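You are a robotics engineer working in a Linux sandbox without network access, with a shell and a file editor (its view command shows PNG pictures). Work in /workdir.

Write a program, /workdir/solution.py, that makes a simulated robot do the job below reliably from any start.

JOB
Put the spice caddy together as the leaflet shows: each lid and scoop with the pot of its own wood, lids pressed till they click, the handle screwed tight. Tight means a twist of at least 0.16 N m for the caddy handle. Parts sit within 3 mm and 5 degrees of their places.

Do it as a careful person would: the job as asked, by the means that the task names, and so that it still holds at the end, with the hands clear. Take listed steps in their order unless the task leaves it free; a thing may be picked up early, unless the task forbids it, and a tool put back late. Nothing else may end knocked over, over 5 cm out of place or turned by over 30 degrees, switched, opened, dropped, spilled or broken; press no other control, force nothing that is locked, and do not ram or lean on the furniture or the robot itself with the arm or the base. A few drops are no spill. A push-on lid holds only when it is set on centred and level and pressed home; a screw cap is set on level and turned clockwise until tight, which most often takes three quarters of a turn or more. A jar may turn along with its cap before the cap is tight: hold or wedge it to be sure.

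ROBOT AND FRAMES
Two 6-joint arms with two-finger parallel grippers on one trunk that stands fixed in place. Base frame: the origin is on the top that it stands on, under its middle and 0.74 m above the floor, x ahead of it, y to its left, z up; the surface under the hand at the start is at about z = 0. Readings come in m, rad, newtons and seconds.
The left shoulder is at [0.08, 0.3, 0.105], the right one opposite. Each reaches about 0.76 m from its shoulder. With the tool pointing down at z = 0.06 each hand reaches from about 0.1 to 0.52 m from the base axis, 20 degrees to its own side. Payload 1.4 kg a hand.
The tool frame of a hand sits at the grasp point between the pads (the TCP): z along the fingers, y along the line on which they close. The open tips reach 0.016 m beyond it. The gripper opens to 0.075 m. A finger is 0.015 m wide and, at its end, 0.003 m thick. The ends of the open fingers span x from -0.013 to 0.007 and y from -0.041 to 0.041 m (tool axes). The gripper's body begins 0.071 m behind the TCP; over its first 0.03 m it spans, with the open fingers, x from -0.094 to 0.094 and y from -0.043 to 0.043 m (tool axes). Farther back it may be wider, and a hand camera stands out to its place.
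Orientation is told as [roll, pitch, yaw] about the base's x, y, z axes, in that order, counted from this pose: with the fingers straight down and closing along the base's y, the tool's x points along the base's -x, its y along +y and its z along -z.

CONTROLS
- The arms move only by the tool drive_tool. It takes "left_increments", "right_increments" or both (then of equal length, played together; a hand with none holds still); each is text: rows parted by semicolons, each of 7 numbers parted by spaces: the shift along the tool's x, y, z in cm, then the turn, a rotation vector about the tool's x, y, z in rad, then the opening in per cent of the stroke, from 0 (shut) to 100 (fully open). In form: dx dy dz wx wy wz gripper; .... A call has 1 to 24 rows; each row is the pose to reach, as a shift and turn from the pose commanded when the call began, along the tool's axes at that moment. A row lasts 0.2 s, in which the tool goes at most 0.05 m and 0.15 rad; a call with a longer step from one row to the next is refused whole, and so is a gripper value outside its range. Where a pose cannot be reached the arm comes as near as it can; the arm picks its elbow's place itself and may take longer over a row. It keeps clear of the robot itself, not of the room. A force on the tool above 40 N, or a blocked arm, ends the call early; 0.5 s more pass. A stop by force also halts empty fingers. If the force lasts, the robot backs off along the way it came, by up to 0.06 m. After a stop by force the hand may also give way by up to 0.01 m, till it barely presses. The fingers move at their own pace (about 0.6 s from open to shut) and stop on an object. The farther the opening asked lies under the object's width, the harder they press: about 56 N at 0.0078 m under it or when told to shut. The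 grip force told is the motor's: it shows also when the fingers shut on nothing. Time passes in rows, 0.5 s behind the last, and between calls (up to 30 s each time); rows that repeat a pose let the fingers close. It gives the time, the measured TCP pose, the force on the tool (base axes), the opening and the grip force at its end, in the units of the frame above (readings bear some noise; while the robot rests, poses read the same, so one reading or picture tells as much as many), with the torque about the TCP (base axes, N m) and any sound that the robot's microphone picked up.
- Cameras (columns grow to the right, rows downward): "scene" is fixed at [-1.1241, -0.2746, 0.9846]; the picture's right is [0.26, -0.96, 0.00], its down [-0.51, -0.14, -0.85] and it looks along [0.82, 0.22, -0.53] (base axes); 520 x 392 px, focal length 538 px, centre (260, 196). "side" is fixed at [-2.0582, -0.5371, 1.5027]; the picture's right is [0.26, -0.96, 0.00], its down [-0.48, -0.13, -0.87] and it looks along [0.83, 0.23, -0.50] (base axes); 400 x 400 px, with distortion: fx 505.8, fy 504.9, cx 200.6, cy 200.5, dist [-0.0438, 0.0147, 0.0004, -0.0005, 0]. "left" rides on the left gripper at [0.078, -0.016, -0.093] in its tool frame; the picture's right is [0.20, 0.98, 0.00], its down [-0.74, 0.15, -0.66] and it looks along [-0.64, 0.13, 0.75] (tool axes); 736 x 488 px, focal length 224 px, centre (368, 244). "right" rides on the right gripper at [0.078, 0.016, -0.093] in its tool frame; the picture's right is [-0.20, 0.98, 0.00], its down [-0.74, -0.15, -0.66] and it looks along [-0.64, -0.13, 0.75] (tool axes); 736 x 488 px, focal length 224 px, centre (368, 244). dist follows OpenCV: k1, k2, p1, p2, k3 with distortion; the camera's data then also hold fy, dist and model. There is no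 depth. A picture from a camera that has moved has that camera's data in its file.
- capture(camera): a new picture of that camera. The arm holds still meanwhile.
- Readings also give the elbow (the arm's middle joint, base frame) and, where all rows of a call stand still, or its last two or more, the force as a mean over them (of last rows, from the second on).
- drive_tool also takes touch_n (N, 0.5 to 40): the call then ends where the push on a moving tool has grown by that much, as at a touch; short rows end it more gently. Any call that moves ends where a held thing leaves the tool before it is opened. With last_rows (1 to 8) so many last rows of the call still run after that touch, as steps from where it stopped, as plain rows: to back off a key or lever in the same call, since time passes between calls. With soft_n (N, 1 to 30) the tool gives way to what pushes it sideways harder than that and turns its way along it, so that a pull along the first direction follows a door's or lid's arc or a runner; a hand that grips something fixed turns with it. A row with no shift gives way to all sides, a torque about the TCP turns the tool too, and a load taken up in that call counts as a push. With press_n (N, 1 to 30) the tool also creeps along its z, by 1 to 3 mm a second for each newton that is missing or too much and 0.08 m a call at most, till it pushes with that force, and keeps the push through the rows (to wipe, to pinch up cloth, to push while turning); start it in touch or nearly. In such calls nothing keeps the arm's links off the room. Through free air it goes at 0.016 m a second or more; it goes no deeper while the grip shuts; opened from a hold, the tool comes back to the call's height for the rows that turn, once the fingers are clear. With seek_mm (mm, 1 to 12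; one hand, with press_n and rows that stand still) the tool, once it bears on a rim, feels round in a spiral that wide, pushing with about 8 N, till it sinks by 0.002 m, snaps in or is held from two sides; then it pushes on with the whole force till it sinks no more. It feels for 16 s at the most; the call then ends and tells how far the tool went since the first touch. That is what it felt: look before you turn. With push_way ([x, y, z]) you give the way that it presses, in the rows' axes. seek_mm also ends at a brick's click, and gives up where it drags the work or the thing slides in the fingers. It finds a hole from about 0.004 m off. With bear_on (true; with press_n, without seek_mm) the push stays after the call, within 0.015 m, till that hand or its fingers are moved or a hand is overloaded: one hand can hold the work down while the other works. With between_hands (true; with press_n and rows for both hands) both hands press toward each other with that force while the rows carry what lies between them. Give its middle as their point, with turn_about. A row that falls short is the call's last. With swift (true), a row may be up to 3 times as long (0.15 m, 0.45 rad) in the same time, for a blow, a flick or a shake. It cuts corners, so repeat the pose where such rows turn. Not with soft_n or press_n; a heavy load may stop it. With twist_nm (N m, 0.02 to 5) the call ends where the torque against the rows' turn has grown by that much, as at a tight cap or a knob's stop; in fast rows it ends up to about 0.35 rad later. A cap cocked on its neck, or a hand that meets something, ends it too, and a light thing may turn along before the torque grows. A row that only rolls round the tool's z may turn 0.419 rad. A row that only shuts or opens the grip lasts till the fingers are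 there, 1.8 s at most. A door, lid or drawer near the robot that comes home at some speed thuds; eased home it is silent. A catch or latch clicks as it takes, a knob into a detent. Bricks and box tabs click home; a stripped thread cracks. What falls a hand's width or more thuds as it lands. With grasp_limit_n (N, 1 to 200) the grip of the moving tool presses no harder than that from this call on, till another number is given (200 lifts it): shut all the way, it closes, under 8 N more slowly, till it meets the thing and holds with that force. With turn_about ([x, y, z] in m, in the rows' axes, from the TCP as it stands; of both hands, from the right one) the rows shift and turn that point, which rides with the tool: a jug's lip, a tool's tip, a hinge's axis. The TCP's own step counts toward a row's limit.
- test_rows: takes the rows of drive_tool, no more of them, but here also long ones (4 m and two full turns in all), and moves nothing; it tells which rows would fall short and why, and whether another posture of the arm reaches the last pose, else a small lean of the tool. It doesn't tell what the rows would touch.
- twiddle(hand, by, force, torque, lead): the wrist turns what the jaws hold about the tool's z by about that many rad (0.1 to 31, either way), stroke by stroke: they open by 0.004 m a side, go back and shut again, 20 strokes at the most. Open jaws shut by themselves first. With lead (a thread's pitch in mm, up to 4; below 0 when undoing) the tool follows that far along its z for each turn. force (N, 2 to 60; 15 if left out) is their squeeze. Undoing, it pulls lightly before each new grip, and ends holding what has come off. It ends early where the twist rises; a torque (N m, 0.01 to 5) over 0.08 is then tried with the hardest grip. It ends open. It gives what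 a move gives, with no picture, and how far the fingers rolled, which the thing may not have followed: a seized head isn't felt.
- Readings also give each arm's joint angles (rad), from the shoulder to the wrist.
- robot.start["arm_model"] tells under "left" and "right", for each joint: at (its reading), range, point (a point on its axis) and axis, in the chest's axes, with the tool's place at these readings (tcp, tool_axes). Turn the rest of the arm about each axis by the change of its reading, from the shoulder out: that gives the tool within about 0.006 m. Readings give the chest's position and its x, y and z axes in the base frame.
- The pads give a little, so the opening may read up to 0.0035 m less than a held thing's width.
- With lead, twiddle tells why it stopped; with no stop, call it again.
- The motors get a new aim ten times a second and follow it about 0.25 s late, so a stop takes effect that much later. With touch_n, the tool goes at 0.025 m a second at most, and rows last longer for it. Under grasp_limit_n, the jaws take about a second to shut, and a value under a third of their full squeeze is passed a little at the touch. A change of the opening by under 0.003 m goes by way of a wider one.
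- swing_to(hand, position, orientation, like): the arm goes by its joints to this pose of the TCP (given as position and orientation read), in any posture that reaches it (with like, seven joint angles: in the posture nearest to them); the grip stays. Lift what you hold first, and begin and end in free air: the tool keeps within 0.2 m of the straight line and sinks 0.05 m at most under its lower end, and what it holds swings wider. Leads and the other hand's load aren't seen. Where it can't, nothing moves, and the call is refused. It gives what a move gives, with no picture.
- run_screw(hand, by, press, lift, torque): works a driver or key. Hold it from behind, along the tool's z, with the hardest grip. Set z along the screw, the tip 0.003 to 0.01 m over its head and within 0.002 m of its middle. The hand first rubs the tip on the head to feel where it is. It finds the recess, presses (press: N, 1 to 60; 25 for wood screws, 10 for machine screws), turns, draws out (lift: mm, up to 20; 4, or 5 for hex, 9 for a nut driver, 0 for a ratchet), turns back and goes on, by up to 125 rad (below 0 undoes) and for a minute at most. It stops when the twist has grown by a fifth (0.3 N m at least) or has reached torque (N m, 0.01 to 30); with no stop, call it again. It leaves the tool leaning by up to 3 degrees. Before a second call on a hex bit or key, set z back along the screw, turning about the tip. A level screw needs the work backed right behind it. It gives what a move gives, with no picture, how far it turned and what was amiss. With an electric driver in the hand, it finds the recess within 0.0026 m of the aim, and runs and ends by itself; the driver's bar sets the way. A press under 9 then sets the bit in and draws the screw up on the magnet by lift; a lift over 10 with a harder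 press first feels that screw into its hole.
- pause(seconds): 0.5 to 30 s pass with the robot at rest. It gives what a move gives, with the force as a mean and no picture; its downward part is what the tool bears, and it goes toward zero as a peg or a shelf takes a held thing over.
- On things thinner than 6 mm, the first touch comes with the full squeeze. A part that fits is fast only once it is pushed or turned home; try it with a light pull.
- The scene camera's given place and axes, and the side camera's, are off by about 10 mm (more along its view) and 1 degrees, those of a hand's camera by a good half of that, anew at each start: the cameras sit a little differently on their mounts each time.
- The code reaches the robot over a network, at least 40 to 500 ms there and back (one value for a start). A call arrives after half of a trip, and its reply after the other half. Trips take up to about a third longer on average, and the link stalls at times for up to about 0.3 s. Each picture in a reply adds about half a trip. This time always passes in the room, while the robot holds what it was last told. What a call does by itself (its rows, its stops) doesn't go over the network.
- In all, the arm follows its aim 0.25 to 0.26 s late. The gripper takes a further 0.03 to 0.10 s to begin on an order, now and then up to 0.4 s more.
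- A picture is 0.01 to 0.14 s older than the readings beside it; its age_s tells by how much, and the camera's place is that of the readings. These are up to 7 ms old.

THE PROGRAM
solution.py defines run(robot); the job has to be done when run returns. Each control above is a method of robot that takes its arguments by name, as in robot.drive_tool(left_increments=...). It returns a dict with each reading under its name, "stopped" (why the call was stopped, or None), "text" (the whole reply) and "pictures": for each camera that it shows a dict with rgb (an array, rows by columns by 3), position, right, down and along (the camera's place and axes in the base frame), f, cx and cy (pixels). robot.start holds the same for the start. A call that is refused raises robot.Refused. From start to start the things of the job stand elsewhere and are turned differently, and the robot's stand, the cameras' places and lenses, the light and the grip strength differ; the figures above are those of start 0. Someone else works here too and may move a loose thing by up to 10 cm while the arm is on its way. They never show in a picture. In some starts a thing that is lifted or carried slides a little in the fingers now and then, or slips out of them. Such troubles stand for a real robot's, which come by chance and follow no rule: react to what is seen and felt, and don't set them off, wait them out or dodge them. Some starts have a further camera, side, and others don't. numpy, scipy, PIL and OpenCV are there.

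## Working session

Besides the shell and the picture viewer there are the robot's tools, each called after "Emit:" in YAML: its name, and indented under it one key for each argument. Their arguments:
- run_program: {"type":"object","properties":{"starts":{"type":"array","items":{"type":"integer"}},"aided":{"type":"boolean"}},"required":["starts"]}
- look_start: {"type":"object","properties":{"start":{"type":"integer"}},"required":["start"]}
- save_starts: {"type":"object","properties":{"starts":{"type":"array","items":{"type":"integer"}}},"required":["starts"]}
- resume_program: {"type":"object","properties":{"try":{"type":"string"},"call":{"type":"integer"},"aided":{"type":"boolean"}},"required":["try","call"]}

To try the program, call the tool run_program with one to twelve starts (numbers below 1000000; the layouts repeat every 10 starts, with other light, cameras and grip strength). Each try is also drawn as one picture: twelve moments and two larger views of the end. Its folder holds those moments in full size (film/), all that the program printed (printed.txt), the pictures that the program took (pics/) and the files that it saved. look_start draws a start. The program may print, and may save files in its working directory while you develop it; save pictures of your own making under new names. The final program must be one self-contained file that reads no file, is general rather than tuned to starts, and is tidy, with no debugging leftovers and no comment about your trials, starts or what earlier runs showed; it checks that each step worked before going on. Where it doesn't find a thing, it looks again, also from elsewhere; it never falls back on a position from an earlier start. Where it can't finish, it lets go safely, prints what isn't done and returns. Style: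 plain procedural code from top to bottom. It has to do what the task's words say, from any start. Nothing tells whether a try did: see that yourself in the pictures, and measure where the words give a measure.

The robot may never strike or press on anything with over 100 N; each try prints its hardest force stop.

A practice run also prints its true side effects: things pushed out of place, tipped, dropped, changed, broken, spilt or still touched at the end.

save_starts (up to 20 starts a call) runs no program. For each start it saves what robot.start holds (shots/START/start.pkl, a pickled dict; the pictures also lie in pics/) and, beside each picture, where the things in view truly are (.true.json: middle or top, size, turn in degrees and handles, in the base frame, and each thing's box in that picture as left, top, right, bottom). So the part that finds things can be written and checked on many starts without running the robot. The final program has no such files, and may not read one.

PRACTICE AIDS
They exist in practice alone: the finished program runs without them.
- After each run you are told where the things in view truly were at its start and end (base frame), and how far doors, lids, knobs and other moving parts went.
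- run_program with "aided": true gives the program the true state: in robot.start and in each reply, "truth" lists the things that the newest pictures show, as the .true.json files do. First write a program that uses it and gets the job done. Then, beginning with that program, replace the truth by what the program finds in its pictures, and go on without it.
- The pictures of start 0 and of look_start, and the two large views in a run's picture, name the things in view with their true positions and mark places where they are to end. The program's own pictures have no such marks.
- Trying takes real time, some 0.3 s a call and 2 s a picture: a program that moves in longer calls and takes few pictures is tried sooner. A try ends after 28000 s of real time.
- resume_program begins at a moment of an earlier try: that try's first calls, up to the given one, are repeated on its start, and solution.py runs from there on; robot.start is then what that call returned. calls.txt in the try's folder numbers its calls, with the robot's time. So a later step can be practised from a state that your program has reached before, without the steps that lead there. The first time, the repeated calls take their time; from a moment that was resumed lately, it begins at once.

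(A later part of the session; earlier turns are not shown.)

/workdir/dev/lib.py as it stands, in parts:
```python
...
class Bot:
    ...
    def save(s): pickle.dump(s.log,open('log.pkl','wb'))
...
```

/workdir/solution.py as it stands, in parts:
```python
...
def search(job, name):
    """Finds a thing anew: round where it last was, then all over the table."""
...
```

```bash
cd /workdir; cp dev/final.py solution.py; cmp solution.py runs/041_start232/solution.py && echo restored; sed -n 1000,1500p solution.py
```

```text
restored
            believe(job, name, pose, resting_doubt(job, pose, 0.01, 12 * DEG))
            learn(job, view, name, best["seen"])
        else:
            left_over.append(blob["foot"])
    return left_over


# ---------------------------------------------------------------- keeping clear

# Balls that cover a finger (z, y beyond its pad, radius, the x of each) and the rest of the hand.
FINGER_BALLS = np.array([(x, y, z, r) for z, y, r, row in (
    (14, 1.4, 1.5, (-4.3, 0, 4.3)), (5, 2.4, 2.5, (-12, -5, 3.3)), (-4, 3.2, 3.5, (-20, -9, 2.5)),
    (-13, 4, 4.5, (-27, -17, -8, 1.5)), (-26, 7.5, 7, (-37, -24, -12, -1)), (-40, 11, 9.5, (-48, -33, -18, -3)),
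    (-55, 15, 12, (-60, -42, -24, -6))) for x in row]) * MM
BODY_BALLS = np.array([(x, y, -80, 21) for x in (-75, -53, -31, -8) for y in (-24, 0, 24)]
                      + [(-44, 0, z, 38) for z in (-115, -145, -175)] + [(20, 0, -113, 14), (50, 0, -113, 14)]) * MM
TRUNK_BALLS = np.array([(0, 0, 0.02, 0.06), (0, 0, 0.07, 0.06)]
                       + [(-0.24 * (z - 0.1), 0, z, 0.04) for z in np.arange(0.1, 0.7, 0.03)])
FOOT_BALLS = np.array([np.add(ball, [*arm_base(hand), 0]) for hand in SIDES
                       for ball in [(0, 0, z, 0.055) for z in (-0.08, -0.04, 0, 0.04)]
                       + [(x, y, -0.115, 0.03) for x in (-0.02, 0.02) for y in (-0.08, -0.05, 0.05, 0.08)]])


def carried(poses, balls):
    """Balls (x, y, z, radius) given in the frame of these poses."""
    centres = balls[:, :3] @ np.swapaxes(poses[..., :3, :3], -1, -2) + poses[..., None, :3, 3]
    return np.concatenate([centres, np.broadcast_to(balls[:, 3:], centres.shape[:-1] + (1,))], axis=-1)


def hand_balls(hand, opening):
    finger = FINGER_BALLS + [0, opening / 2, 0, 0]
    return np.vstack([finger, finger * [1, -1, 1, 1], BODY_BALLS, [(0.088, -0.016 * SIDES[hand], -0.108, 0.022)]])


def link_balls(hand, joints):
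    upper, fore, wrist, _ = links(hand, joints)
    return np.concatenate([carried(pose, np.array([(0, 0, z, 0.05) for z in np.linspace(*span)]))
                           for pose, span in ((upper, (0.1, UPPER_ARM, 4)), (fore, (0.06, FOREARM, 5)),
                                              (wrist, (-WRIST, -WRIST, 1)))], axis=-2)


def part_balls(name):
    """Balls that cover a part, in its own frame."""
    points = SHAPES[name]["edges"]["at"]
    cells = np.unique(np.rint(points / (12 * MM)), axis=0, return_index=True)[1]
    return np.c_[points[cells], np.full(len(cells), 2 * MM)]


def gaps_to(form, pose, balls):
    """How far each ball is from a shape, up to 0.06 m."""
    x, y, z, length, width, rounding, height = form["blocks"].T
    points, gaps = apply(inv(pose), balls[..., :3]), np.full(balls.shape[:-1], 0.06)
    extent = np.array([(np.abs(x) + length + rounding).max(), (np.abs(y) + width + rounding).max(), (z + height).max()])
    near = (np.abs(points) < extent + 0.06 + balls[..., 3:]).all(axis=-1)
    px, py, pz = points[near].T[..., None]
    aside = np.hypot(np.maximum(np.abs(px - x) - length, 0), np.maximum(np.abs(py - y) - width, 0)) - rounding
    above = np.abs(pz - z) - height
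    distance = np.hypot(np.maximum(aside, 0), np.maximum(above, 0)) + np.minimum(np.maximum(aside, above), 0)
    gaps[near] = np.minimum(0.06, distance.min(axis=-1) - balls[near][:, 3])
    return gaps


def gaps_to_things(job, balls, but=()):
    """How far each ball is from each thing that stands about, or stood there when it was last seen."""
    poses = {**job.lost, **job.poses}
    return [gaps_to(SHAPES[name], poses[name], balls) for name in THINGS if name in poses and name not in but]


def room(job, balls, but=()):
    """How far each ball is from the nearest thing, up to 0.06 m."""
    return np.min([np.full(balls.shape[:-1], 0.06), *gaps_to_things(job, balls, but)], axis=0)


def robot_balls(other, joints):
    """What one hand has to keep clear of on the robot: the trunk, both arms' feet and the other arm."""
    return np.vstack([TRUNK_BALLS, FOOT_BALLS, link_balls(other, joints),
                      carried(tool_at(other, joints), hand_balls(other, STROKE)[-18:])])


def between(balls, others):
    """How far each ball is from the nearest of the others."""
    return (cdist(balls[..., :3].reshape(-1, 3), others[:, :3]) - others[:, 3]).min(axis=1).reshape(balls.shape[:-1]) - balls[..., 3]


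def clearance(job, hand, joints, opening, load=None):
    """The gaps from the arm, the hand and its load to each obstacle, at each row of joint readings."""
    balls = hand_balls(hand, opening)
    if load:
        balls = np.vstack([balls, carried(load["pose"], part_balls(load["name"]))])
    balls, arm = carried(true_tool(job, hand, joints), balls), link_balls(hand, joints)
    gaps = [balls[..., 2] - balls[..., 3], between(balls, robot_balls(other_hand(hand), job.joints[other_hand(hand)])),
            between(arm, TRUNK_BALLS), *gaps_to_things(job, np.concatenate([balls, arm], axis=-2))]
    return np.stack([gap.min(axis=-1) for gap in gaps], axis=-1)


def pose_steps(poses):
    """The shift and the turn from each pose to the next."""
    cosine = (dot(poses[1:, :3, :3], poses[:-1, :3, :3]).sum(axis=-1) - 1) / 2
    return norm(np.diff(poses[:, :3, 3], axis=0), axis=1), np.arccos(np.clip(cosine, -1, 1))


def joint_line(hand, start, end, stride, swing):
    """Joint angles from start to end, in steps of the tool no longer than a stride and a swing."""
    shifts, turns = pose_steps(tool_at(hand, np.linspace(start, end, 11)))
    return np.linspace(start, end, 1 + max(1, int(np.ceil(10 * max(shifts.max() / stride, turns.max() / swing)))))


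def lookout(hand, bearing, pitch, shoulder=-0.3, wrist=1.48):
    """The arm drawn up, with its camera looking out over the table."""
    return np.array([-SIDES[hand] * bearing, shoulder, np.pi - pitch - shoulder - wrist, wrist, np.pi / 2, 0])


PARKED = {"left": lookout("left", 50 * DEG, 10 * DEG), "right": lookout("right", -20 * DEG, 10 * DEG)}


def find_route(job, hand, start, end):
    """The shortest way by up to two further postures that keeps clear of everything, or None."""
    load, bearings = job.held.get(hand), -SIDES[hand] * np.array([start[0], end[0]])
    opening = job.reply[hand + "_opening"] if load else job.openings[hand]
    vias = [lookout(hand, bearing, 15 * DEG, shoulder) for bearing in bearings for shoulder in (-0.3, -0.55)]
    vias += [np.minimum(joints_for(hand, raised(tool_at(hand, joints), rise)), HIGHEST - 0.07)
             for joints in (start, end) for rise in (0.03, 0.06, 0.1, 0.15)]
    for choice in job.random.uniform([bearings.min() - 0.3, 0, -0.6, 0.9], [bearings.max() + 0.3, 0.7, 0.7, 1.48], (40, 4)):
        vias.append(np.r_[lookout(hand, *choice)[:4], (start[4:] + end[4:]) / 2])
    nodes = np.array([start, end] + [via for via in vias if leeway(np.array(via)) > 0.04])
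    tools, gaps = tool_at(hand, nodes)[:, :3, 3], clearance(job, hand, nodes, opening, load)
    lengths = cdist(tools, tools) + 0.08 * cdist(nodes, nodes)
    least = {}

    def margin(a, b):
        """The margin that a stretch keeps; less is asked to an obstacle near a start or an end that has less to it."""
        if (a, b) not in least:
            line = joint_line(hand, nodes[a], nodes[b], 0.012, 0.1)
            gap = clearance(job, hand, line, opening, load)
            away = cdist(tool_at(hand, line)[:, :3, 3], tools[:2])[..., None]
            allowed = (gaps[:2] - 2 * MM + 0.15 * away).min(axis=1)
            least[a, b] = np.where(gap >= allowed, 1.0, gap).min()
        return least[a, b]

    for wanted in (0.022, 0.012, 0.005):
        free = [k for k in range(2, len(nodes)) if gaps[k].min() > wanted]
        routes = [(0, 1)] + [(0, a, 1) for a in free] + [(0, a, b, 1) for a in free for b in free if a != b]
        for route in sorted(routes, key=lambda route: sum(lengths[a, b] for a, b in zip(route, route[1:]))):
            stretches = sorted(zip(route, route[1:]), key=lambda pair: min(pair) > 1)
            if all(margin(a, b) > wanted for a, b in stretches):
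                return nodes[list(route)]
    return None


# ---------------------------------------------------------------- moving

class Setback(Exception):
    """A step did not work out, and has to be tried anew."""


# How far each joint's command runs ahead before friction lets the joint follow, and the torque per radian beyond that.
PLAY = np.array([2.3, 6.3, 6.7, 5.6, 3.9, 2.3]) * 1e-3
STIFFNESS = np.array([80, 80, 80, 10, 10, 10])


def drive(job, hand, line, touching=False, play=PLAY, **options):
    """Plays rows of joint readings, making up for the joints' play; gives why it was stopped, if it was.

    In free air, what a joint falls short is put down to friction, and the next call adds to it.
    While touching, it is put down to the touch, and the next call takes it back.
    """
    start = last = job.joints[hand]
    orders, lead = [start + job.leads[hand]], np.clip(job.leads[hand], -play, play)
    for joints in line:
        moves = np.abs(joints - last) > 1.2e-3
        lead, last = np.where(moves, play * np.sign(joints - last), lead), np.where(moves, joints, last)
        orders += list(joint_line(hand, orders[-1], last + lead, 0.045, 0.14)[1:])
    poses, per_cent = tool_at(hand, orders), 100 * job.openings[hand] / STROKE
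    for first in range(0, len(poses) - 1, 24):
        steps = [to_vector(inv(poses[first]) @ pose) for pose in poses[first + 1:first + 25]]
        rows = [" ".join(f"{number:.4f}" for number in (*100 * step[:3], *step[3:], per_cent)) for step in steps]
        try:
            job.reply = job.robot.drive_tool(**{hand + "_increments": "; ".join(rows)}, **options)
        except job.robot.Refused as refusal:
            raise Setback(f"a move of the {hand} arm was refused: {refusal}")
        job.heard.append(job.reply.get("heard", ""))
        if job.reply["stopped"]:
            break
    job.joints[hand] = joints_for(hand, read_pose(job.reply, hand))
    job.leads[hand] = orders[-1] - job.joints[hand]
    if not touching or job.reply["stopped"]:
        followed = (job.joints[hand] - start) * np.sign(lead) > 3e-3
        job.leads[hand] = np.where(followed, PLAY * np.sign(lead), np.clip(job.leads[hand], -PLAY, PLAY))
    return job.reply["stopped"]


def follow(job, hand, line, rests=2, touching=False):
    """Goes along rows of joint readings, and comes to rest at the last."""
    if drive(job, hand, [*line] + [line[-1]] * rests, touching):
        raise Setback(f"the {hand} arm was stopped: {job.reply['stopped']}")


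def travel(job, hand, joints):
    """Brings the arm into a posture, round whatever is in the way."""
    route = find_route(job, hand, job.joints[hand], joints)
    if route is None:
        raise Setback(f"there is no clear way for the {hand} arm")
    follow(job, hand, np.vstack([joint_line(hand, a, b, 0.035, 0.12) for a, b in zip(route, route[1:])])[1:])
    if norm((tool_at(hand, job.joints[hand]) - tool_at(hand, joints))[:3, 3]) > 0.03:
        raise Setback(f"the {hand} arm did not get where it was sent")


def straight(job, hand, tool, stride=0.012):
    """The joint readings on the tool's straight way to a pose."""
    now = true_tool(job, hand)
    step = to_vector(inv(now) @ tool)
    count = 1 + int(max(norm(step[:3]) / stride, norm(step[3:]) / 0.08))
    line = joints_to_reach(job, hand, np.array([now @ to_pose(step * k / count) for k in range(1, count + 1)]))
    if np.isnan(line).any():
        raise Setback(f"the {hand} arm cannot reach that far")
    return line


def nudge(job, hand, tool, point):
    """Eases the tool toward a pose, caring most for where a point of it comes to be sideways.

    A joint that turns back lands less surely than one that goes on, so it is left still where the others can make up for it.
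    """
    joints = job.joints[hand]
    wanted = straight(job, hand, tool)[-1] - joints
    levers = levers_of(true_tool(job, hand, joints + wanted + NUDGES) @ shift(*point))
    levers /= np.array([0.3 * MM, 0.3 * MM, 1.2 * MM, 0.5 * DEG, 0.5 * DEG, 0.7 * DEG])[:, None]
    choices = []
    for free in map(np.array, product([False, True], repeat=6)):
        step = np.zeros(6)
        step[free] = np.linalg.lstsq(levers[:, free], levers @ wanted, rcond=None)[0]
        scatter = free * (0.5e-3 + 0.25 * np.abs(PLAY * np.sign(step) - np.clip(job.leads[hand], -PLAY, PLAY)))
        choices.append((np.sum((levers @ (step - wanted)) ** 2) + np.sum((levers * scatter) ** 2), step))
    step = min(choices, key=lambda choice: choice[0])[1]
    follow(job, hand, np.linspace(joints, joints + step, 3 + int(np.abs(step).max() / 0.012))[1:])
    short = norm((tool_at(hand, job.joints[hand]) - tool_at(hand, joints + step))[:3, 3])
    if norm(job.reply[hand + "_ft_force"]) > 12 and short > 4 * MM:
        raise Setback(f"the {hand} hand has met something")


def relax(job, hand):
    """Takes back the part of the command that presses on something."""
    drive(job, hand, [job.joints[hand]] * 2, True, 0 * PLAY)


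def bearing_down(job, hand, joints, point, force):
    """The joint angles to ask for so that, at these, a point of the tool presses straight down with a force."""
    return joints - force * levers_of(true_tool(job, hand, joints + NUDGES) @ shift(*point))[2] / STIFFNESS


def set_fingers(job, hand, opening, **options):
    job.openings[hand] = min(opening, STROKE)
    drive(job, hand, [job.joints[hand]], True, **options)


# ---------------------------------------------------------------- looking

LOOKOUTS = {"left": [(70, 35), (15, 35), (-45, 35), (-85, 10), (-10, 10), (65, 10)],
            "right": [(0, 35), (55, 35), (95, 10), (20, 10)]}


def park(job, hand):
    if np.abs(job.joints[hand] - PARKED[hand]).max() > 0.15:
        travel(job, hand, PARKED[hand])


def take_view(job, hand):
    """Takes a picture; another one if the hand has not come to rest."""
    for _ in range(3):
        view = make_view(job, hand, job.robot.capture(camera=hand)["pictures"][hand])
        moved = norm((tool_at(hand, view["joints"]) - tool_at(hand, job.joints[hand]))[:3, 3])
        job.leads[hand] = job.leads[hand] + job.joints[hand] - view["joints"]
        job.joints[hand] = view["joints"]
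        if moved < 2 * MM:
            break
    attend(job, view)
    return view


def check_things(job, view, but=None):
    """Learns from the things near the camera, the plainest first; gives those that it has seen."""
    camera = camera_of(job, view)[:3, 3]
    names = [name for name in standing(job) if name != but and norm(job.poses[name][:3, 3] - camera) < 0.45]
    return [name for name in sorted(names, key=lambda name: -showing(job, view, name)) if sight(job, view, name)]


def viewpoint(job, hand, point, distance):
    """A posture in which the hand's camera looks down on a point, unlike those tried lately; and what speaks against it."""
    base = arm_base(hand)
    aside, out, up, pitch, spin = (grid.ravel() for grid in np.meshgrid(
        [-0.35, 0, 0.35], np.arange(0.14, 0.63, 0.06), [0.1, 0.14, 0.19, 0.25] if "board" in job.poses else [0.21, 0.26], np.arange(0, 51, 10) * DEG, [-1.0, 0, 1.0]))
    bearing = np.arctan2(*(point - base)[1::-1]) + aside
    tools = shift(base[0] + out * np.cos(bearing), base[1] + out * np.sin(bearing), up) @ facing(bearing + spin, pitch)
    joints, cameras = joints_to_reach(job, hand, tools), tools @ job.mounts[hand]
    rays, seen = point - cameras[:, :3, 3], (inv(cameras) @ np.r_[point, 1])[:, :3]
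    costs = ((np.log(norm(rays, axis=1) / distance) / 0.25) ** 2 + (np.arccos(-unit(rays)[:, 2]) / 0.6) ** 2
             + (1 - unit(seen) @ unit(np.array([0, -0.4, 1]))) / 0.04 + 0.2 * spin ** 2)
    for earlier in job.viewpoints[-6:]:
        costs += 4 * np.exp(-(norm(cameras[:, :3, 3] - earlier, axis=1) / 0.06) ** 2)
    best = np.argsort(np.where(leeway(joints) > 0.08, costs, np.inf))[:80]
    sight_lines = np.concatenate([np.linspace(cameras[best, :3, 3], point, 12, axis=1)[:, :-2], np.zeros((80, 10, 1))], axis=2)
    costs = costs[best] + 10 * (np.minimum(room(job, sight_lines), between(sight_lines, TRUNK_BALLS)).min(axis=1) < 0.01)
    costs[clearance(job, hand, joints[best], STROKE, job.held.get(hand)).min(axis=1) < 0.03] = np.inf
    return joints[best[np.argmin(costs)]], costs.min()


def look_down_on(job, point, distance):
    """Takes a picture of a point from nearby, with the hand that suits it better."""
    choices = {hand: viewpoint(job, hand, point, distance) for hand in job.held or SIDES}
    hand = min(choices, key=lambda hand: choices[hand][1])
    if not np.isfinite(choices[hand][1]):
        raise Setback("no hand can get a closer look")
    park(job, other_hand(hand))
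    if hand not in job.held:
        job.openings[hand] = STROKE
    job.viewpoints.append((true_tool(job, hand, choices[hand][0]) @ job.mounts[hand])[:3, 3])
    travel(job, hand, choices[hand][0])
    return take_view(job, hand)


def look_round(job):
    """Takes pictures of the whole table with both hands, from other places each time."""
    views, aside = [], (0, 14, -14)[job.rounds % 3]
    job.rounds += 1
    for hand, lookouts in LOOKOUTS.items():
        for bearing, pitch in lookouts:
            with suppress(Setback):
                travel(job, hand, lookout(hand, (bearing + aside) * DEG, pitch * DEG))
                views.append(take_view(job, hand))
    return views


def get_ready(job):
    """Draws both arms up, and gets to know their cameras; gives the pictures taken."""
    views = [make_view(job, hand, job.robot.start["pictures"][hand]) for hand in SIDES]
    for hand in SIDES:
        bearing = -SIDES[hand] * job.joints[hand][0]
        follow(job, hand, straight(job, hand, shift(*true_tool(job, hand)[:2, 3], 0.16) @ facing(bearing, 8 * DEG), 0.03), 0)
        follow(job, hand, [lookout(hand, bearing, 25 * DEG)], 0)
    for _ in range(3):
        views += look_round(job)
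        own = {hand: [view for view in views if view["hand"] == hand] for hand in SIDES}
        if all(measure_mount(job, hand, own[hand]) for hand in SIDES):
            for hand in SIDES:
                measure_table_colour(job, hand, own[hand])
            return views
    raise Setback("the hand cameras do not show the fingers")


def weed_out(job, views):
    """Learns from the pictures, the richest first, and forgets the loose things that they do not bear out; gives their places."""
    votes, places = dict.fromkeys(standing(job), 0), []
    for view in sorted(views, key=lambda view: -sum(showing(job, view, name) > 20 for name in votes)):
        attend(job, view)
        for name in sorted(votes, key=lambda name: -showing(job, view, name)):
            votes[name] += {None: 0, True: 3, False: -1}[sight(job, view, name)]
    for name in votes:
        if votes[name] <= 0 and name in ["board", *loose_parts(job)]:
            places.append(job.poses[name][:3, 3])
            give_up_on(job, name)
            if name != "board":
                del job.lost[name]
    return places


def loose_parts(job):
    return [name for name in PLACES if name not in job.fitted + [held["name"] for held in job.held.values()]]


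def search_near(job, point, distance):
    """Looks from nearby for the things that are missing."""
    view = look_down_on(job, point * [1, 1, 0], distance)
    check_things(job, view)
    if "board" not in job.poses:
        find_board(job, [view])
    for least in (0.8, 0.62):
        find_parts(job, [view], loose_parts(job), least, fallen=True)


def take_stock(job, views, wanted):
    """Finds what is not yet known in pictures of the whole table; while a wanted thing is missing, looks closer at what is unexplained."""
    if "board" not in job.poses:
        find_board(job, [view for view in views if view["hand"] == "left"]) or find_board(job, views)
    weed_out(job, views)
    find_table(job, views)
    for name, find in (("leaflet", find_leaflet), ("rest", find_rest)):
        if name not in job.poses:
            find(job, views)
    for least in (0.8, 0.6):
        unexplained = find_parts(job, views, loose_parts(job), least)
    for hand in SIDES:  # early fits, with few things known, may have been misleading
        job.doubt[STATES[hand], STATES[hand]] += OFFSET_DOUBT / 2
        job.doubt[STATES[hand + " base"], STATES[hand + " base"]] += BASE_DOUBT / 2
    for name in standing(job):
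        if name not in job.fitted:
            loosen(job, name, on_table(6 * MM, 3 * DEG))
    points, visited = weed_out(job, views) + unexplained, []
    if "board" in job.poses:
        points += list(apply(job.poses["board"], [(-0.07, -0.02, 0), (0.07, -0.02, 0)]))
    for point in points:
        if not set(wanted) <= set(job.poses) and all(norm(point - other) > 0.06 for other in visited):
            visited.append(point)
            with suppress(Setback):
                search_near(job, point, 0.2)


def search(job, name):
    """Finds a thing anew: round where it last was, then all over the table."""
    for distance in (0.28, 0.2, 0.33):
        if name in job.lost and name not in job.poses:
            with suppress(Setback):
                search_near(job, job.lost[name][:3, 3], distance)
    if name not in job.poses:
        for hand in SIDES:
            park(job, hand)
        take_stock(job, look_round(job), [name])
    if name not in job.poses:
        raise Setback(f"the {name} is not to be found")


# ---------------------------------------------------------------- choosing how to hold a part

PAD = np.array([-1, 0, 8]) * MM
HOVER = 45 * MM
PICK_SPARE, PLACE_SPARE = 20 * MM, 8 * MM


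def grasp(point, spin, pitch, floor, width, cost=0.0):
    """The tool's pose in a part's frame with the pads at a point, their tips above a floor; in mm and degrees."""
    pitch = pitch * DEG
    height = max(point[2], floor + 7.5 * np.cos(pitch) + max(6.8 * np.sin(pitch), -4 * np.sin(pitch)))
    return {"pose": shift(point[0] * MM, point[1] * MM, height * MM) @ facing(spin * DEG, pitch) @ shift(*-PAD),
            "width": width * MM, "cost": cost}


def grasps_of(name, lie=0):
    """The ways to hold a part that stands upright, or that lies at an angle."""
    kind, pitches = SHAPES[name]["kind"], (-40, -30, -20, -10, 0, 10, 20, 30, 38, 46, 52, 57)
    across = 2 * WOODS[name.split()[0]][0] if kind in ("pot", "lid") else 32
    if lie:
        x, z, width = {"handle": (0, 95, across), "pot": (0, 25, across), "lid": (0, 8, across), "scoop": (-26, 5.5, 18)}[kind]
        level = turn("y", lie * DEG)
        floor = apply(level, corners_of(SHAPES[name]))[:, 2].min() / MM + 2.5
        holds = [grasp(apply(level, (x, 0, z)), spin, pitch, floor, width) for spin in (0, 180) for pitch in pitches]
        return [dict(hold, pose=inv(level) @ hold["pose"]) for hold in holds]
    if kind == "handle":
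        return [grasp((0, 0, 95), 0, pitch, 0, across) for pitch in pitches + (62, 68)]
    if kind == "pot":
        return [grasp((0, 0, height), 0, pitch, 0, across, cost) for height, cost in ((33, 0.0), (42, 0.5)) for pitch in pitches]
    if kind == "lid":
        return [grasp((0, 0, 24), 0, pitch, 16, 18.4) for pitch in pitches]
    # Slanted fingertips tend to slide off the stem.
    by_stem = [grasp((-9.5, 0, 0), 180, pitch, 4, 15, min(abs(pitch) / 26, 1.2) ** 4) for pitch in pitches[:-1]]
    return by_stem + [grasp((x, 0, 0), spin, pitch, floor, width, cost)
                      for x, floor, width, cost in ((19.5, 7, 30, 0.5), (-26, 3.5, 18, 1.2))
                      for spin in (0, 180) for pitch in pitches[:-1]]


def drawn_up(tool, rise):
    """The tool raised, and drawn back a little the way that its fingers point."""
    return shift(-0.6 * rise * tool[..., 0, 2], -0.6 * rise * tool[..., 1, 2], rise) @ tool


def stance_gaps(job, hand, name, joints, opening, width):
    """The gaps that the arm keeps on its way to each stance: to all things, and from its fingertips to what they reach down to."""
    tools, arm = true_tool(job, hand, joints), link_balls(hand, joints[0])
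    tips = hand_balls(hand, opening)[:, 2] > -5 * MM
    body, open_tips = (carried(tools, hand_balls(hand, opening)[which]) for which in (~tips, tips))
    gaps = [room(job, body), body[..., 2] - body[..., 3], room(job, open_tips, [name, "board", "rest"]),
            between(body, robot_balls(other_hand(hand), PARKED[other_hand(hand)])) - 5 * MM,
            room(job, arm)[None], between(arm, TRUNK_BALLS)[None] - 5 * MM]
    low = np.concatenate([open_tips[0], carried(tools[0], hand_balls(hand, width)[tips])], axis=-2)
    below = np.minimum(room(job, low, [name]), low[..., 2] - low[..., 3])
    return np.min([gap.min(axis=(0, 2)) for gap in gaps], axis=0), below.min(axis=-1)


def stance_costs(job, hand, name, tools, width, picking):
    """What speaks against having the tool at each of these poses, with the part between its fingers."""
    costs, opening = np.full(len(tools), np.inf), min(STROKE, width + (PICK_SPARE if picking else PLACE_SPARE))
    way = [(drawn_up if picking else raised)(tools, rise) for rise in (0, HOVER / 2, HOVER)]
    joints = joints_to_reach(job, hand, np.array(way))
    play = leeway(joints).min(axis=0)
    good = play > 0.03
    if good.any():
        joints, play, tools = joints[:, good], play[good], tools[good]
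        gap, below = stance_gaps(job, hand, name, joints, opening, width)
        sight_line = np.c_[np.linspace(job.mounts[hand][:3, 3], PAD, 8)[:-2], np.full(6, 0.0)]
        view = room(job, carried(tools, sight_line), [name]).min(axis=-1)
        slant = np.arccos(np.clip(-tools[:, 2, 2], -1, 1))
        feet = between(carried(tools, hand_balls(hand, opening)[:-1]), FOOT_BALLS).min(axis=-1)  # the robot shies from its own
        costs[good] = (np.where(gap < -2 * MM, np.inf, 3 * ramp(gap, 12 * MM, 2 * MM) ** 2) + 2 * ramp(play, 0.25, 0.06) ** 2
                       + 15 * ramp(gap, 2 * MM, -2 * MM) + 15 * ramp(play, 0.06, 0.03) + 16 * ramp(below, 3 * MM, -7 * MM)
                       + 2 * ramp(view, 20 * MM, 0) + (slant / 0.6) ** 2 + (tools[:, 2, 0] > 0) * slant
                       + 0.2 * (joints[0, :, 5] / 1.5) ** 2 + (joints[0, :, 4] - np.pi / 2) ** 2 + 8 * ramp(feet, 50 * MM, 0) ** 2)
    return costs


def stances(job, hand, name, pose, grasps, picking):
    """For each grasp of a part at a pose: the best pose of the tool, and what speaks against it.

    A round part may be taken from any side. A scoop may be put down leaning a little, and then settles.
```

```bash
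cd /workdir; python - <<'E'
from PIL import Image
import glob,re
fs=sorted(glob.glob('runs/041_start232/pics/*.png'),key=lambda f:int(re.search(r'/(\d+)_',f.split('pics')[1]).group(1)))[-12:]
W=Image.new('RGB',(4*490,3*325))
for k,f in enumerate(fs):
    W.paste(Image.open(f).resize((490,325)),(k%4*490,k//4*325))
W.save('dev/last232.png'); print([f.split('/')[-1] for f in fs])
E
sed -n 1500,1998p solution.py | cut -c1-170 | head -260
```

```text
['482_right.png', '484_right.png', '487_right.png', '493_right.png', '496_right.png', '499_right.png', '502_right.png', '512_right.png', '514_right.png', '516_right.png', '519_left.png', '521_left.png']
    A round part may be taken from any side. A scoop may be put down leaning a little, and then settles.
    """
    leans = np.array([0] if picking else [0, -7, 7, -13, 13]) * DEG
    variants = turn("z", np.arange(24) * 15 * DEG) if SHAPES[name]["round"] else turn("x", leans)
    tools = pose @ variants @ np.array([grasp["pose"] for grasp in grasps])[:, None]
    costs, widths = np.zeros(tools.shape[:2]), np.array([grasp["width"] for grasp in grasps])
    for width in set(widths):
        chosen = tools[widths == width]
        costs[widths == width] = stance_costs(job, hand, name, chosen.reshape(-1, 4, 4), width, picking).reshape(chosen.shape[:2])
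    costs += (np.arccos(variants[:, 2, 2]) / (10 * DEG)) ** 2
    return tools[np.arange(len(grasps)), costs.argmin(axis=1)], costs.min(axis=1)


def pose_costs(job, name, pose, grasps, picking):
    """What speaks against each hand and grasp at a part's pose."""
    return np.array([stances(job, hand, name, pose, grasps, picking)[1] for hand in SIDES])


def free_spots(job, name, near, angles):
    """Poses near a point in which a part, turned by any of these angles, could be put down on the open table."""
    inland = cv2.erode(job.table.astype(np.uint8), np.ones((29, 29))) > 0
    points = CELLS[::8, ::8][(inland & (cv2.blur(job.bare.astype(np.float32), (15, 15)) > 0.6))[::8, ::8]]
    balls = np.c_[points, np.full(len(points), 0.01), np.full(len(points), 0.03)]
    good = (room(job, balls, [name]) > 0.03) & (between(balls, robot_balls("right", PARKED["right"])) > 0.05)
    good &= np.abs(norm(points - arm_base("left")[:2], axis=1) - 0.35) < 0.17
    points = points[good][np.argsort(norm(points[good] - near[:2], axis=1))][:40:2]
    return [shift(*point) @ pose for point in points for angle in angles for pose in resting_poses(name, angle)[::3]]


def plan_move(job, name, place):
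    """The hand and the grasp for a part, and the spot where it is put down if it cannot go straight to its place.

    A part that has fallen over is first of all righted on the table.
    """
    pose, detour = job.poses[name], 3 + 6 * job.detours.count(name)
    lie = lie_of(name, pose)
    grasps = grasps_of(name, lie)
    goals = free_spots(job, name, pose[:3, 3], RIGHTING[SHAPES[name]["kind"]][lie]) if lie else [place]
    theres = np.array([2 * pose_costs(job, name, goal, grasps, False) + 8 * tilt_of(goal) for goal in goals])
    here, there = pose_costs(job, name, pose, grasps, True), theres.min(axis=0, initial=np.inf)
    extra = np.array([grasp["cost"] for grasp in grasps])
    for side, index in job.tried:  # what has just failed is less likely to be chosen again
        here[side] += 0.5 + 1.5 * (np.arange(len(grasps)) == index)
    plans = [((here + there + extra).min(), here + there + extra, None)]
    if plans[0][0] > 1 + detour + here.min() + there.min():
        for spot in free_spots(job, name, pose[:3, 3], [lie]):
            halfway = pose_costs(job, name, spot, grasps, True) + extra
            plans.append((detour + (here + halfway).min() + (halfway + there).min(), here + halfway, spot))
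    cost, costs, spot = min(plans, key=lambda plan: plan[0])
    if not np.isfinite(cost):
        give_up_on(job, name)
        raise Setback(f"no hand can take the {name} to its place")
    hand, index = np.unravel_index(np.argmin(costs), costs.shape)
    if lie and spot is None:
        spot = goals[np.argmin(theres[:, hand, index])]
    job.tried.append((hand, index))
    return list(SIDES)[hand], grasps[index], spot


# ---------------------------------------------------------------- picking up and putting down

# How far a part is let into its place or over it; how far below its seat it is aimed; how far above that it may come to rest.
ENTRY = {"handle": 14 * MM, "pot": 8 * MM, "lid": 6.5 * MM, "scoop": 12 * MM}
DEPTH = {"handle": -2 * MM, "pot": 3 * MM, "lid": 0.0, "scoop": 0.5 * MM}
MOST_GAP = {"handle": 9 * MM, "pot": 4.5 * MM, "lid": 5 * MM, "scoop": 6 * MM}
HELD_DOUBT = np.diag(np.square([3 * MM, 0.7 * MM, 3 * MM, 2 * DEG, 6 * DEG, 2 * DEG]))


def look_at(job, name, view):
    """Finds a thing that may have been moved in a picture, and learns from all that it shows; gives what it has seen."""
    riders = [part for part in job.fitted if name == "board" and part != "handle"]  # the handle does not show a turn
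    signs = sorted([name] + riders, key=lambda sign: -showing(job, view, sign))
    for across in (1.5 * MM, 10 * MM):
        loosen(job, name, on_table(across, across / 0.12))
        for sign in signs[:3]:
            if sight(job, view, sign):
                return [sign] + check_things(job, view, sign)
    give_up_on(job, name)
    raise Setback(f"the {name} is not where it was")


def held_pose(job, hand):
    return true_tool(job, hand) @ job.held[hand]["pose"]


def lose_held(job, hand):
    """Notes that the part has left the fingers about here."""
    pose = shift(*held_pose(job, hand)[:2, 3])
    job.lost[job.held.pop(hand)["name"]] = pose


def lift(job, hand, tool):
    """Raises the tool to a pose, unless it turns out to drag the caddy along."""
    start, line = job.joints[hand], straight(job, hand, tool, 8 * MM)
    follow(job, hand, line[:3])
    if job.reply[hand + "_mean force"][2] < -5.5:
        follow(job, hand, [line[0], start], touching=True)
        set_fingers(job, hand, job.reply[hand + "_opening"] + (PLACE_SPARE if hand in job.held else -3 * MM))
        if hand in job.held:
            lose_held(job, hand)
        raise Setback(f"the {hand} hand is caught")
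    if len(line) > 3:
        follow(job, hand, line[3:])


def open_fingers(job, hand, opening):
    """Opens the fingers; where something is in their way, a little higher up."""
    for _ in range(4):
        relax(job, hand)
        set_fingers(job, hand, opening)
        if job.reply[hand + "_opening"] > job.openings[hand] - 2.5 * MM:
            return
        set_fingers(job, hand, job.reply[hand + "_opening"] - 1 * MM)
        follow(job, hand, straight(job, hand, raised(true_tool(job, hand), 3 * MM)))
    raise Setback(f"the {hand} fingers do not open")


def close_fingers(job, hand, name, width):
    set_fingers(job, hand, 0)
    if not -5 * MM < job.reply[hand + "_opening"] - width < 4 * MM:
        open_fingers(job, hand, width + PICK_SPARE)
        raise Setback(f"the fingers did not close on the {name} as they should")


def grip(job, hand, name, grasp, spot):
    """Closes the fingers on a part that is bound for a spot on the table, or else for its place."""
    park(job, other_hand(hand))
    tool = stances(job, hand, name, job.poses[name], [grasp], True)[0][0]
    hold = inv(job.poses[name]) @ tool
    job.openings[hand] = min(STROKE, grasp["width"] + PICK_SPARE)
    travel(job, hand, joints_to_reach(job, hand, drawn_up(tool, HOVER)))
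    for rises in ((30, 18), (8, 0)):
        look_at(job, "board" if name in job.fitted else name, take_view(job, hand))
        for rise in rises:
            nudge(job, hand, drawn_up(job.poses[name] @ hold, rise * MM), PAD)
    for tolerance in (2, 2, 4, 4):
        if norm((true_tool(job, hand) - job.poses[name] @ hold)[:3, 3]) > tolerance * MM:
            nudge(job, hand, job.poses[name] @ hold, PAD)
    if norm((true_tool(job, hand) - job.poses[name] @ hold)[:3, 3]) > 7 * MM:
        raise Setback(f"the {hand} hand does not get round the {name}")
    close_fingers(job, hand, name, grasp["width"])
    lie = lie_of(name, job.poses[name])
    pose = inv(true_tool(job, hand)) @ job.poses.pop(name)
    job.lost.pop(name, None)
    job.held[hand] = {"name": name, "pose": shift(y=-apply(pose @ hold, PAD)[1]) @ pose, "lie": lie, "spot": spot,
                      "setbacks": 0, "seated": name in job.fitted}
    job.fitted = [part for part in job.fitted if part != name]


def measure_held(job, view, afresh=False):
    """Finds how the part lies in the fingers. It is taken to lie as before unless the picture clearly says otherwise."""
    hand = view["hand"]
    held = job.held[hand]
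    form, guess, others = SHAPES[held["name"]], inv(job.mounts[hand]) @ held["pose"], in_the_way(job, view, held["name"])
    if visible_edges(view, form, guess, others)["weight"].sum() < 15:
        return
    lever = adjoint(inv(held["pose"]) @ shift(*PAD))
    spread = lever @ HELD_DOUBT @ lever.T
    seen = fit(view, form, guess, spread / 100, others, (2, 2))
    if afresh or seen["support"] < 0.8:
        moved = fit_widely(view, form, guess, spread, others)
        if moved["support"] > seen["support"] + (0 if afresh else 0.2):
            seen = moved
    if seen["support"] < 0.5:
        raise Setback(f"the {held['name']} is not to be seen in the fingers")
    held["pose"] = job.mounts[hand] @ seen["pose"]


def ease_to(job, hand, pose):
    """Eases the held part toward a pose."""
    held = job.held[hand]["pose"]
    nudge(job, hand, pose @ inv(held), held[:3, 3])


def stance_with_load(job, hand, pose):
    """The best pose of the tool for having the held part at a pose, and what speaks against it."""
    held = job.held[hand]
    grasp = {"pose": inv(held["pose"]), "width": job.reply[hand + "_opening"]}
    return [result[0] for result in stances(job, hand, held["name"], pose, [grasp], False)]


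def carry(job, hand, pose, rise):
    """Carries the held part to above a pose; gives that pose, turned as it suits the arm if the part is round."""
    held = job.held[hand]
    tool, cost = stance_with_load(job, hand, pose)
    if not np.isfinite(cost):
        held["setbacks"] += 2
        raise Setback(f"the {held['name']} cannot be put down as it is held")
    travel(job, hand, joints_to_reach(job, hand, raised(tool, rise)))
    return tool @ held["pose"]


def place_of(job, name):
    """The pose in which a part belongs: a lid on its pot, anything else on the board."""
    if SHAPES[name]["kind"] != "lid":
        return job.poses["board"] @ PLACES[name]
    pot = name.replace("lid", "pot")
    return shift(*(job.poses[pot] @ inv(PLACES[pot]) @ PLACES[name])[:3, 3])


def line_up(job, hand, name):
    """Brings the held part to just above its place; gives its pose in that place."""
    entry = ENTRY[SHAPES[name]["kind"]]
    spin = inv(place_of(job, name)) @ carry(job, hand, place_of(job, name), entry + 25 * MM)
    for rises in ((18, 12), (7, 3), (10, 6, 3), (10, 6, 3)):
        view = take_view(job, hand)
        look_at(job, "board", view)
        measure_held(job, view)
        seat = place_of(job, name) @ spin
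        for rise in rises:
            ease_to(job, hand, raised(seat, entry + rise * MM))
        miss = to_vector(inv(seat) @ held_pose(job, hand))
        if rises[-1] == 3 and norm(miss[:2]) < 1.2 * MM:
            break
    return seat


def lower(job, hand, seat, depth, most_gap):
    """Lowers the held part onto its seat, aiming a little deeper; tells whether it has come to rest within a gap of it.

    While it ends up short without bearing on anything, friction holds the arm back, and it is aimed deeper still.
    """
    for deeper in (0, 3 * MM, 6 * MM):
        follow(job, hand, straight(job, hand, raised(seat, -depth - deeper) @ inv(job.held[hand]["pose"]), 4 * MM), touching=True)
        gap = (held_pose(job, hand) - seat)[2, 3]
        if gap < most_gap - 2 * MM or job.reply[hand + "_mean force"][2] > 4:
            break
    return gap < most_gap


def let_go(job, hand, pose, on=None):
    """Stops pressing, opens the fingers as far as there is room, and rises clear of the part without brushing it."""
    name, tool = job.held[hand]["name"], true_tool(job, hand)
    way = UP - tool[2, 1] * tool[:3, 1]
    widths = job.reply[hand + "_opening"] + np.array([0, 4, 8]) * MM
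    costs = [stance_costs(job, hand, name, tool[None], width, False)[0] - 0.1 * width / MM for width in widths]
    open_fingers(job, hand, widths[np.argmin(costs)] + PLACE_SPARE)
    del job.held[hand]
    believe(job, name, pose, doubt(1.5 * MM, 1.5 * MM, 2 * DEG, 3 * DEG), on)
    job.fitted += [name] if on else []
    job.tried.clear()
    lift(job, hand, shift(*HOVER * way) @ tool)


def handy_spot(job, hand):
    """A free spot nearby where the held part can be put down as it is held, as nearly upright as can be."""
    name, lie = job.held[hand]["name"], job.held[hand]["lie"]
    spots = free_spots(job, name, held_pose(job, hand)[:3, 3], [lie, *RIGHTING[SHAPES[name]["kind"]].get(lie, [])])
    if not spots:
        raise Setback("there is no free spot on the table")
    return min(spots, key=lambda spot: stance_with_load(job, hand, spot)[1] + 4 * tilt_of(spot))


def put_aside(job, hand, spot):
    """Puts the held part on the table. One that is let go at a tilt falls over, and has to be found again."""
    name, seat = job.held[hand]["name"], carry(job, hand, spot, 25 * MM)
    view = take_view(job, hand)
    with suppress(Setback):
        measure_held(job, view)
    check_things(job, view)
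```

```bash
cd /workdir; sed -n 1760,1998p solution.py
```

```text
    if not lower(job, hand, seat, 4 * MM, 12 * MM):
        job.bare[norm(CELLS - spot[:2, 3], axis=-1) < 0.05] = False
        job.held[hand]["spot"] = handy_spot(job, hand)
        raise Setback("something is in the way on the table")
    job.detours.append(name)
    let_go(job, hand, shift(*(held_pose(job, hand) - seat)[:2, 3]) @ spot)
    if tilt_of(spot) > 5 * DEG:
        forget(job, name)


# ---------------------------------------------------------------- putting the caddy together

# In N m beyond the twist that the loose handle takes. The lower one will do where further turning brings no more.
TIGHT, TIGHT_ENOUGH = 0.27, 0.21
THREAD = 1.25 * MM
MOST_SETBACKS = 14


def press_lid(job, hand, seat):
    """Presses the lid straight down, ever harder, until it clicks."""
    point = job.held[hand]["pose"][:3, 3]
    for force in (6, 10, 14, 18, 23, 28):
        follow(job, hand, [bearing_down(job, hand, job.joints[hand], point, force)], 3, True)
        if "snap" in " ".join(job.heard):
            return
    raise Setback("the lid did not click")


def stroke_range(job, hand, seat, hold):
    """The angles about the stud between which the arm can carry its hold on the handle."""
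    angles = np.arange(-12, 13) * 10 * DEG
    blocked = ~np.isfinite(stance_costs(job, hand, "handle", seat @ turn("z", angles) @ hold, 32 * MM, False))
    return (max([-2.2, *angles[blocked & (angles < 0)]]) + 10 * DEG, min([2.2, *angles[blocked & (angles > 0)]]) - 10 * DEG)


def screw_handle(job, hand, seat):
    """Turns the handle down its stud, stroke by stroke, until it is tight."""
    hold = inv(job.held[hand]["pose"])
    height = (inv(seat) @ held_pose(job, hand))[2, 3]
    last, first = stroke_range(job, hand, seat, hold)
    if first - last < 20 * DEG:
        raise Setback("there is no room to turn the handle")
    angle, turned, tightened, gain = 0.0, 0.0, 0.0, 0.0
    job.held[hand]["seated"] = True

    def way(start, end):
        angles = np.linspace(start, end, 2 + int(abs(end - start) / 0.12))[1:]
        sunk = min(THREAD * turned / 2 / np.pi, max(height, 0))
        return joints_to_reach(job, hand, raised(seat, height - sunk) @ turn("z", angles) @ hold)

    while gain < (TIGHT if tightened < 40 * DEG else TIGHT_ENOUGH):
        if turned > 7 * 2 * np.pi or tightened > 70 * DEG:
            raise Setback("the handle does not get tight")
        if angle < last + 2 * DEG:
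            open_fingers(job, hand, 46 * MM)
            follow(job, hand, way(angle, first))
            close_fingers(job, hand, "handle", 32 * MM)
            angle = first
        step = min(np.clip(TIGHT + 0.05 - gain, 3 * DEG, 20 * DEG), turned + 4 * DEG, angle - last)
        force = 4 if gain < 0.08 else 10
        follow(job, hand, [bearing_down(job, hand, joints, PAD, force) for joints in way(angle, angle - step)], 0, True)
        angle, turned = angle - step, turned + step
        job.twists.append(job.reply[hand + "_torque"][2])
        gain = job.twists[-1] - np.median(job.twists)
        tightened += step * (gain > 0.15)


FASTENINGS = {"handle": screw_handle, "lid": press_lid}


def misplacement(job, name):
    """How far a part is from its place, as a share of what is allowed."""
    miss = inv(job.poses["board"] @ PLACES[name]) @ job.poses[name]
    angle = tilt_of(miss) if SHAPES[name]["round"] else norm(to_vector(miss)[3:])
    return max(norm([*miss[:2, 3], max(miss[2, 3], 0)]) / (3 * MM), angle / (5 * DEG))


def check_fitted(job, name, seen):
    """Checks that a part sits in its place; while what has been seen leaves that in doubt, looks at it from elsewhere.

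    A loose part that is only just within bounds is put in anew, twice at the most.
    """
    for distance in (0.2, 0.17, 0.24):
        if name not in seen or misplacement(job, name) > 0.7:
            loosen(job, name, doubt(1.5 * MM, 1.5 * MM, 2 * DEG, 3 * DEG))
            seen += look_at(job, "board", look_down_on(job, job.poses[name][:3, 3], distance))
    if name in seen and misplacement(job, name) <= (1 if name in job.fast or job.refitted.count(name) > 1 else 0.8):
        job.unsure.discard(name)
    elif name in job.fast:  # pulling on it would take the caddy or the pot along
        job.unsure.add(name)
    else:
        job.fitted.remove(name)
        job.refitted.append(name)
        raise Setback(f"the {name} does not sit in its place")


def put_in(job, hand, name):
    """Lowers the held part into its place, and all round that as long as it lands on a rim; gives its pose there."""
    kind = SHAPES[name]["kind"]
    seat = line_up(job, hand, name)
    job.heard.clear()
    for aside in [np.zeros(3), *circle(1.8, 0, count=6)[[0, 3, 1, 4, 2, 5]]]:
        aim = shift(*aside) @ seat
        if aside.any():
            ease_to(job, hand, raised(aim, ENTRY[kind] + 3 * MM))
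        if lower(job, hand, aim, DEPTH[kind], MOST_GAP[kind]):
            return aim
    raise Setback(f"the {name} did not go into its place")


def fit_part(job, hand, name):
    """Puts the held part into its place, makes it fast, and checks it."""
    held = job.held[hand]
    if held["seated"]:
        seat = raised(held_pose(job, hand), (place_of(job, name) - held_pose(job, hand))[2, 3])
    else:
        seat = put_in(job, hand, name)
    if SHAPES[name]["kind"] in FASTENINGS:
        FASTENINGS[SHAPES[name]["kind"]](job, hand, seat)
        job.fast.append(name)
    held["seated"] = True
    let_go(job, hand, place_of(job, name), "board")
    check_fitted(job, name, look_at(job, "board", take_view(job, hand)))


def undone(job):
    """The parts that are not yet in their places and fast, in the leaflet's order."""
    return [name for name in PLACES if name not in (job.fast if SHAPES[name]["kind"] in FASTENINGS else job.fitted)]


def advance(job, name):
    """Brings a part into its place, or to where it can be taken there from."""
    for needed in ["board"] + [name] * (not job.held):
        if needed not in job.poses:
            search(job, needed)
    if not job.held:
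        hand, grasp, spot = plan_move(job, name, place_of(job, name))
        grip(job, hand, name, grasp, spot)
        if not job.held[hand]["seated"]:
            lift(job, hand, drawn_up(true_tool(job, hand), HOVER))
            measure_held(job, take_view(job, hand), True)
    [(hand, held)] = job.held.items()
    if held["name"] != name or held["setbacks"] > 3:
        put_aside(job, hand, handy_spot(job, hand))
    elif held["spot"] is not None:
        put_aside(job, hand, held["spot"])
    else:
        fit_part(job, hand, name)


def check_caddy(job):
    """Looks the whole caddy over once more. The pots are hidden by their lids, which are fast on them."""
    if "board" not in job.poses:
        search(job, "board")
    for name in job.fitted:
        loosen(job, name, doubt(0.7 * MM, 0.7 * MM, 1 * DEG, 2 * DEG))
    seen = look_at(job, "board", look_down_on(job, job.poses["board"][:3, 3], 0.27))
    for name in PLACES:
        if SHAPES[name]["kind"] != "pot":
            check_fitted(job, name, seen)


def recover(job):
    """After a setback: notes a part that has left the fingers, leaves one that is seated, and lifts the hands clear."""
    for hand, held in list(job.held.items()):
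        held["setbacks"] += 1
        relax(job, hand)
        if held["seated"]:
            let_go(job, hand, place_of(job, held["name"]), "board")
        elif job.reply[hand + "_opening"] < 4 * MM:
            lose_held(job, hand)
    for hand in SIDES:
        height = 0.16 if "board" in job.poses else 0.2
        tools = raised(true_tool(job, hand), np.arange(0.01, height - true_tool(job, hand)[2, 3], 0.01))
        tools = tools[np.cumprod(leeway(joints_to_reach(job, hand, tools)) > 0.03) > 0]
        if len(tools):
            lift(job, hand, tools[-1])


def assemble(job):
    """Fits part after part and checks the whole; a step that has too many setbacks ends the work."""
    setbacks, upset = [], False
    while True:
        step = (undone(job) + ["whole caddy"])[0]
        if setbacks.count(step) + job.detours.count(step) > MOST_SETBACKS:
            raise Setback(f"too much has gone wrong with the {step}")
        try:
            if upset:
                recover(job)
            elif undone(job):
                advance(job, step)
            else:
                return check_caddy(job)
            upset = False
        except Setback as setback:
            print(f"Trying again: {setback}.")
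            setbacks.append(step)
            upset = True


def set_down_here(job, hand):
    """Lowers the held part until it rests on whatever is under it, and lets go."""
    drop = held_pose(job, hand)[2, 3]
    drive(job, hand, straight(job, hand, raised(true_tool(job, hand), -drop), 5 * MM), True, touch_n=10)
    let_go(job, hand, held_pose(job, hand))


def finish(job):
    """Puts down whatever is still held, and draws both hands clear."""
    for attempt in range(4):
        try:
            if attempt or job.held:
                recover(job)
            for hand in list(job.held):
                if attempt < 2:
                    put_aside(job, hand, handy_spot(job, hand))
                else:
                    set_down_here(job, hand)
            for hand in SIDES:
                park(job, hand)
            return
        except Setback as setback:
            print(f"While finishing, {setback}.")


def run(robot):
    job = new_job(robot)
    try:
        take_stock(job, get_ready(job), PLACES)
        assemble(job)
    except Setback as setback:
        print(f"Giving up: {setback}.")
    finish(job)
    if undone(job):
        print(f"Not done: {', '.join(undone(job))}.")
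    if job.unsure:
        print(f"Made fast, but not seen to sit right: {', '.join(sorted(job.unsure))}.")
    if not undone(job) and not job.unsure:
        print("The caddy is put together.")
```

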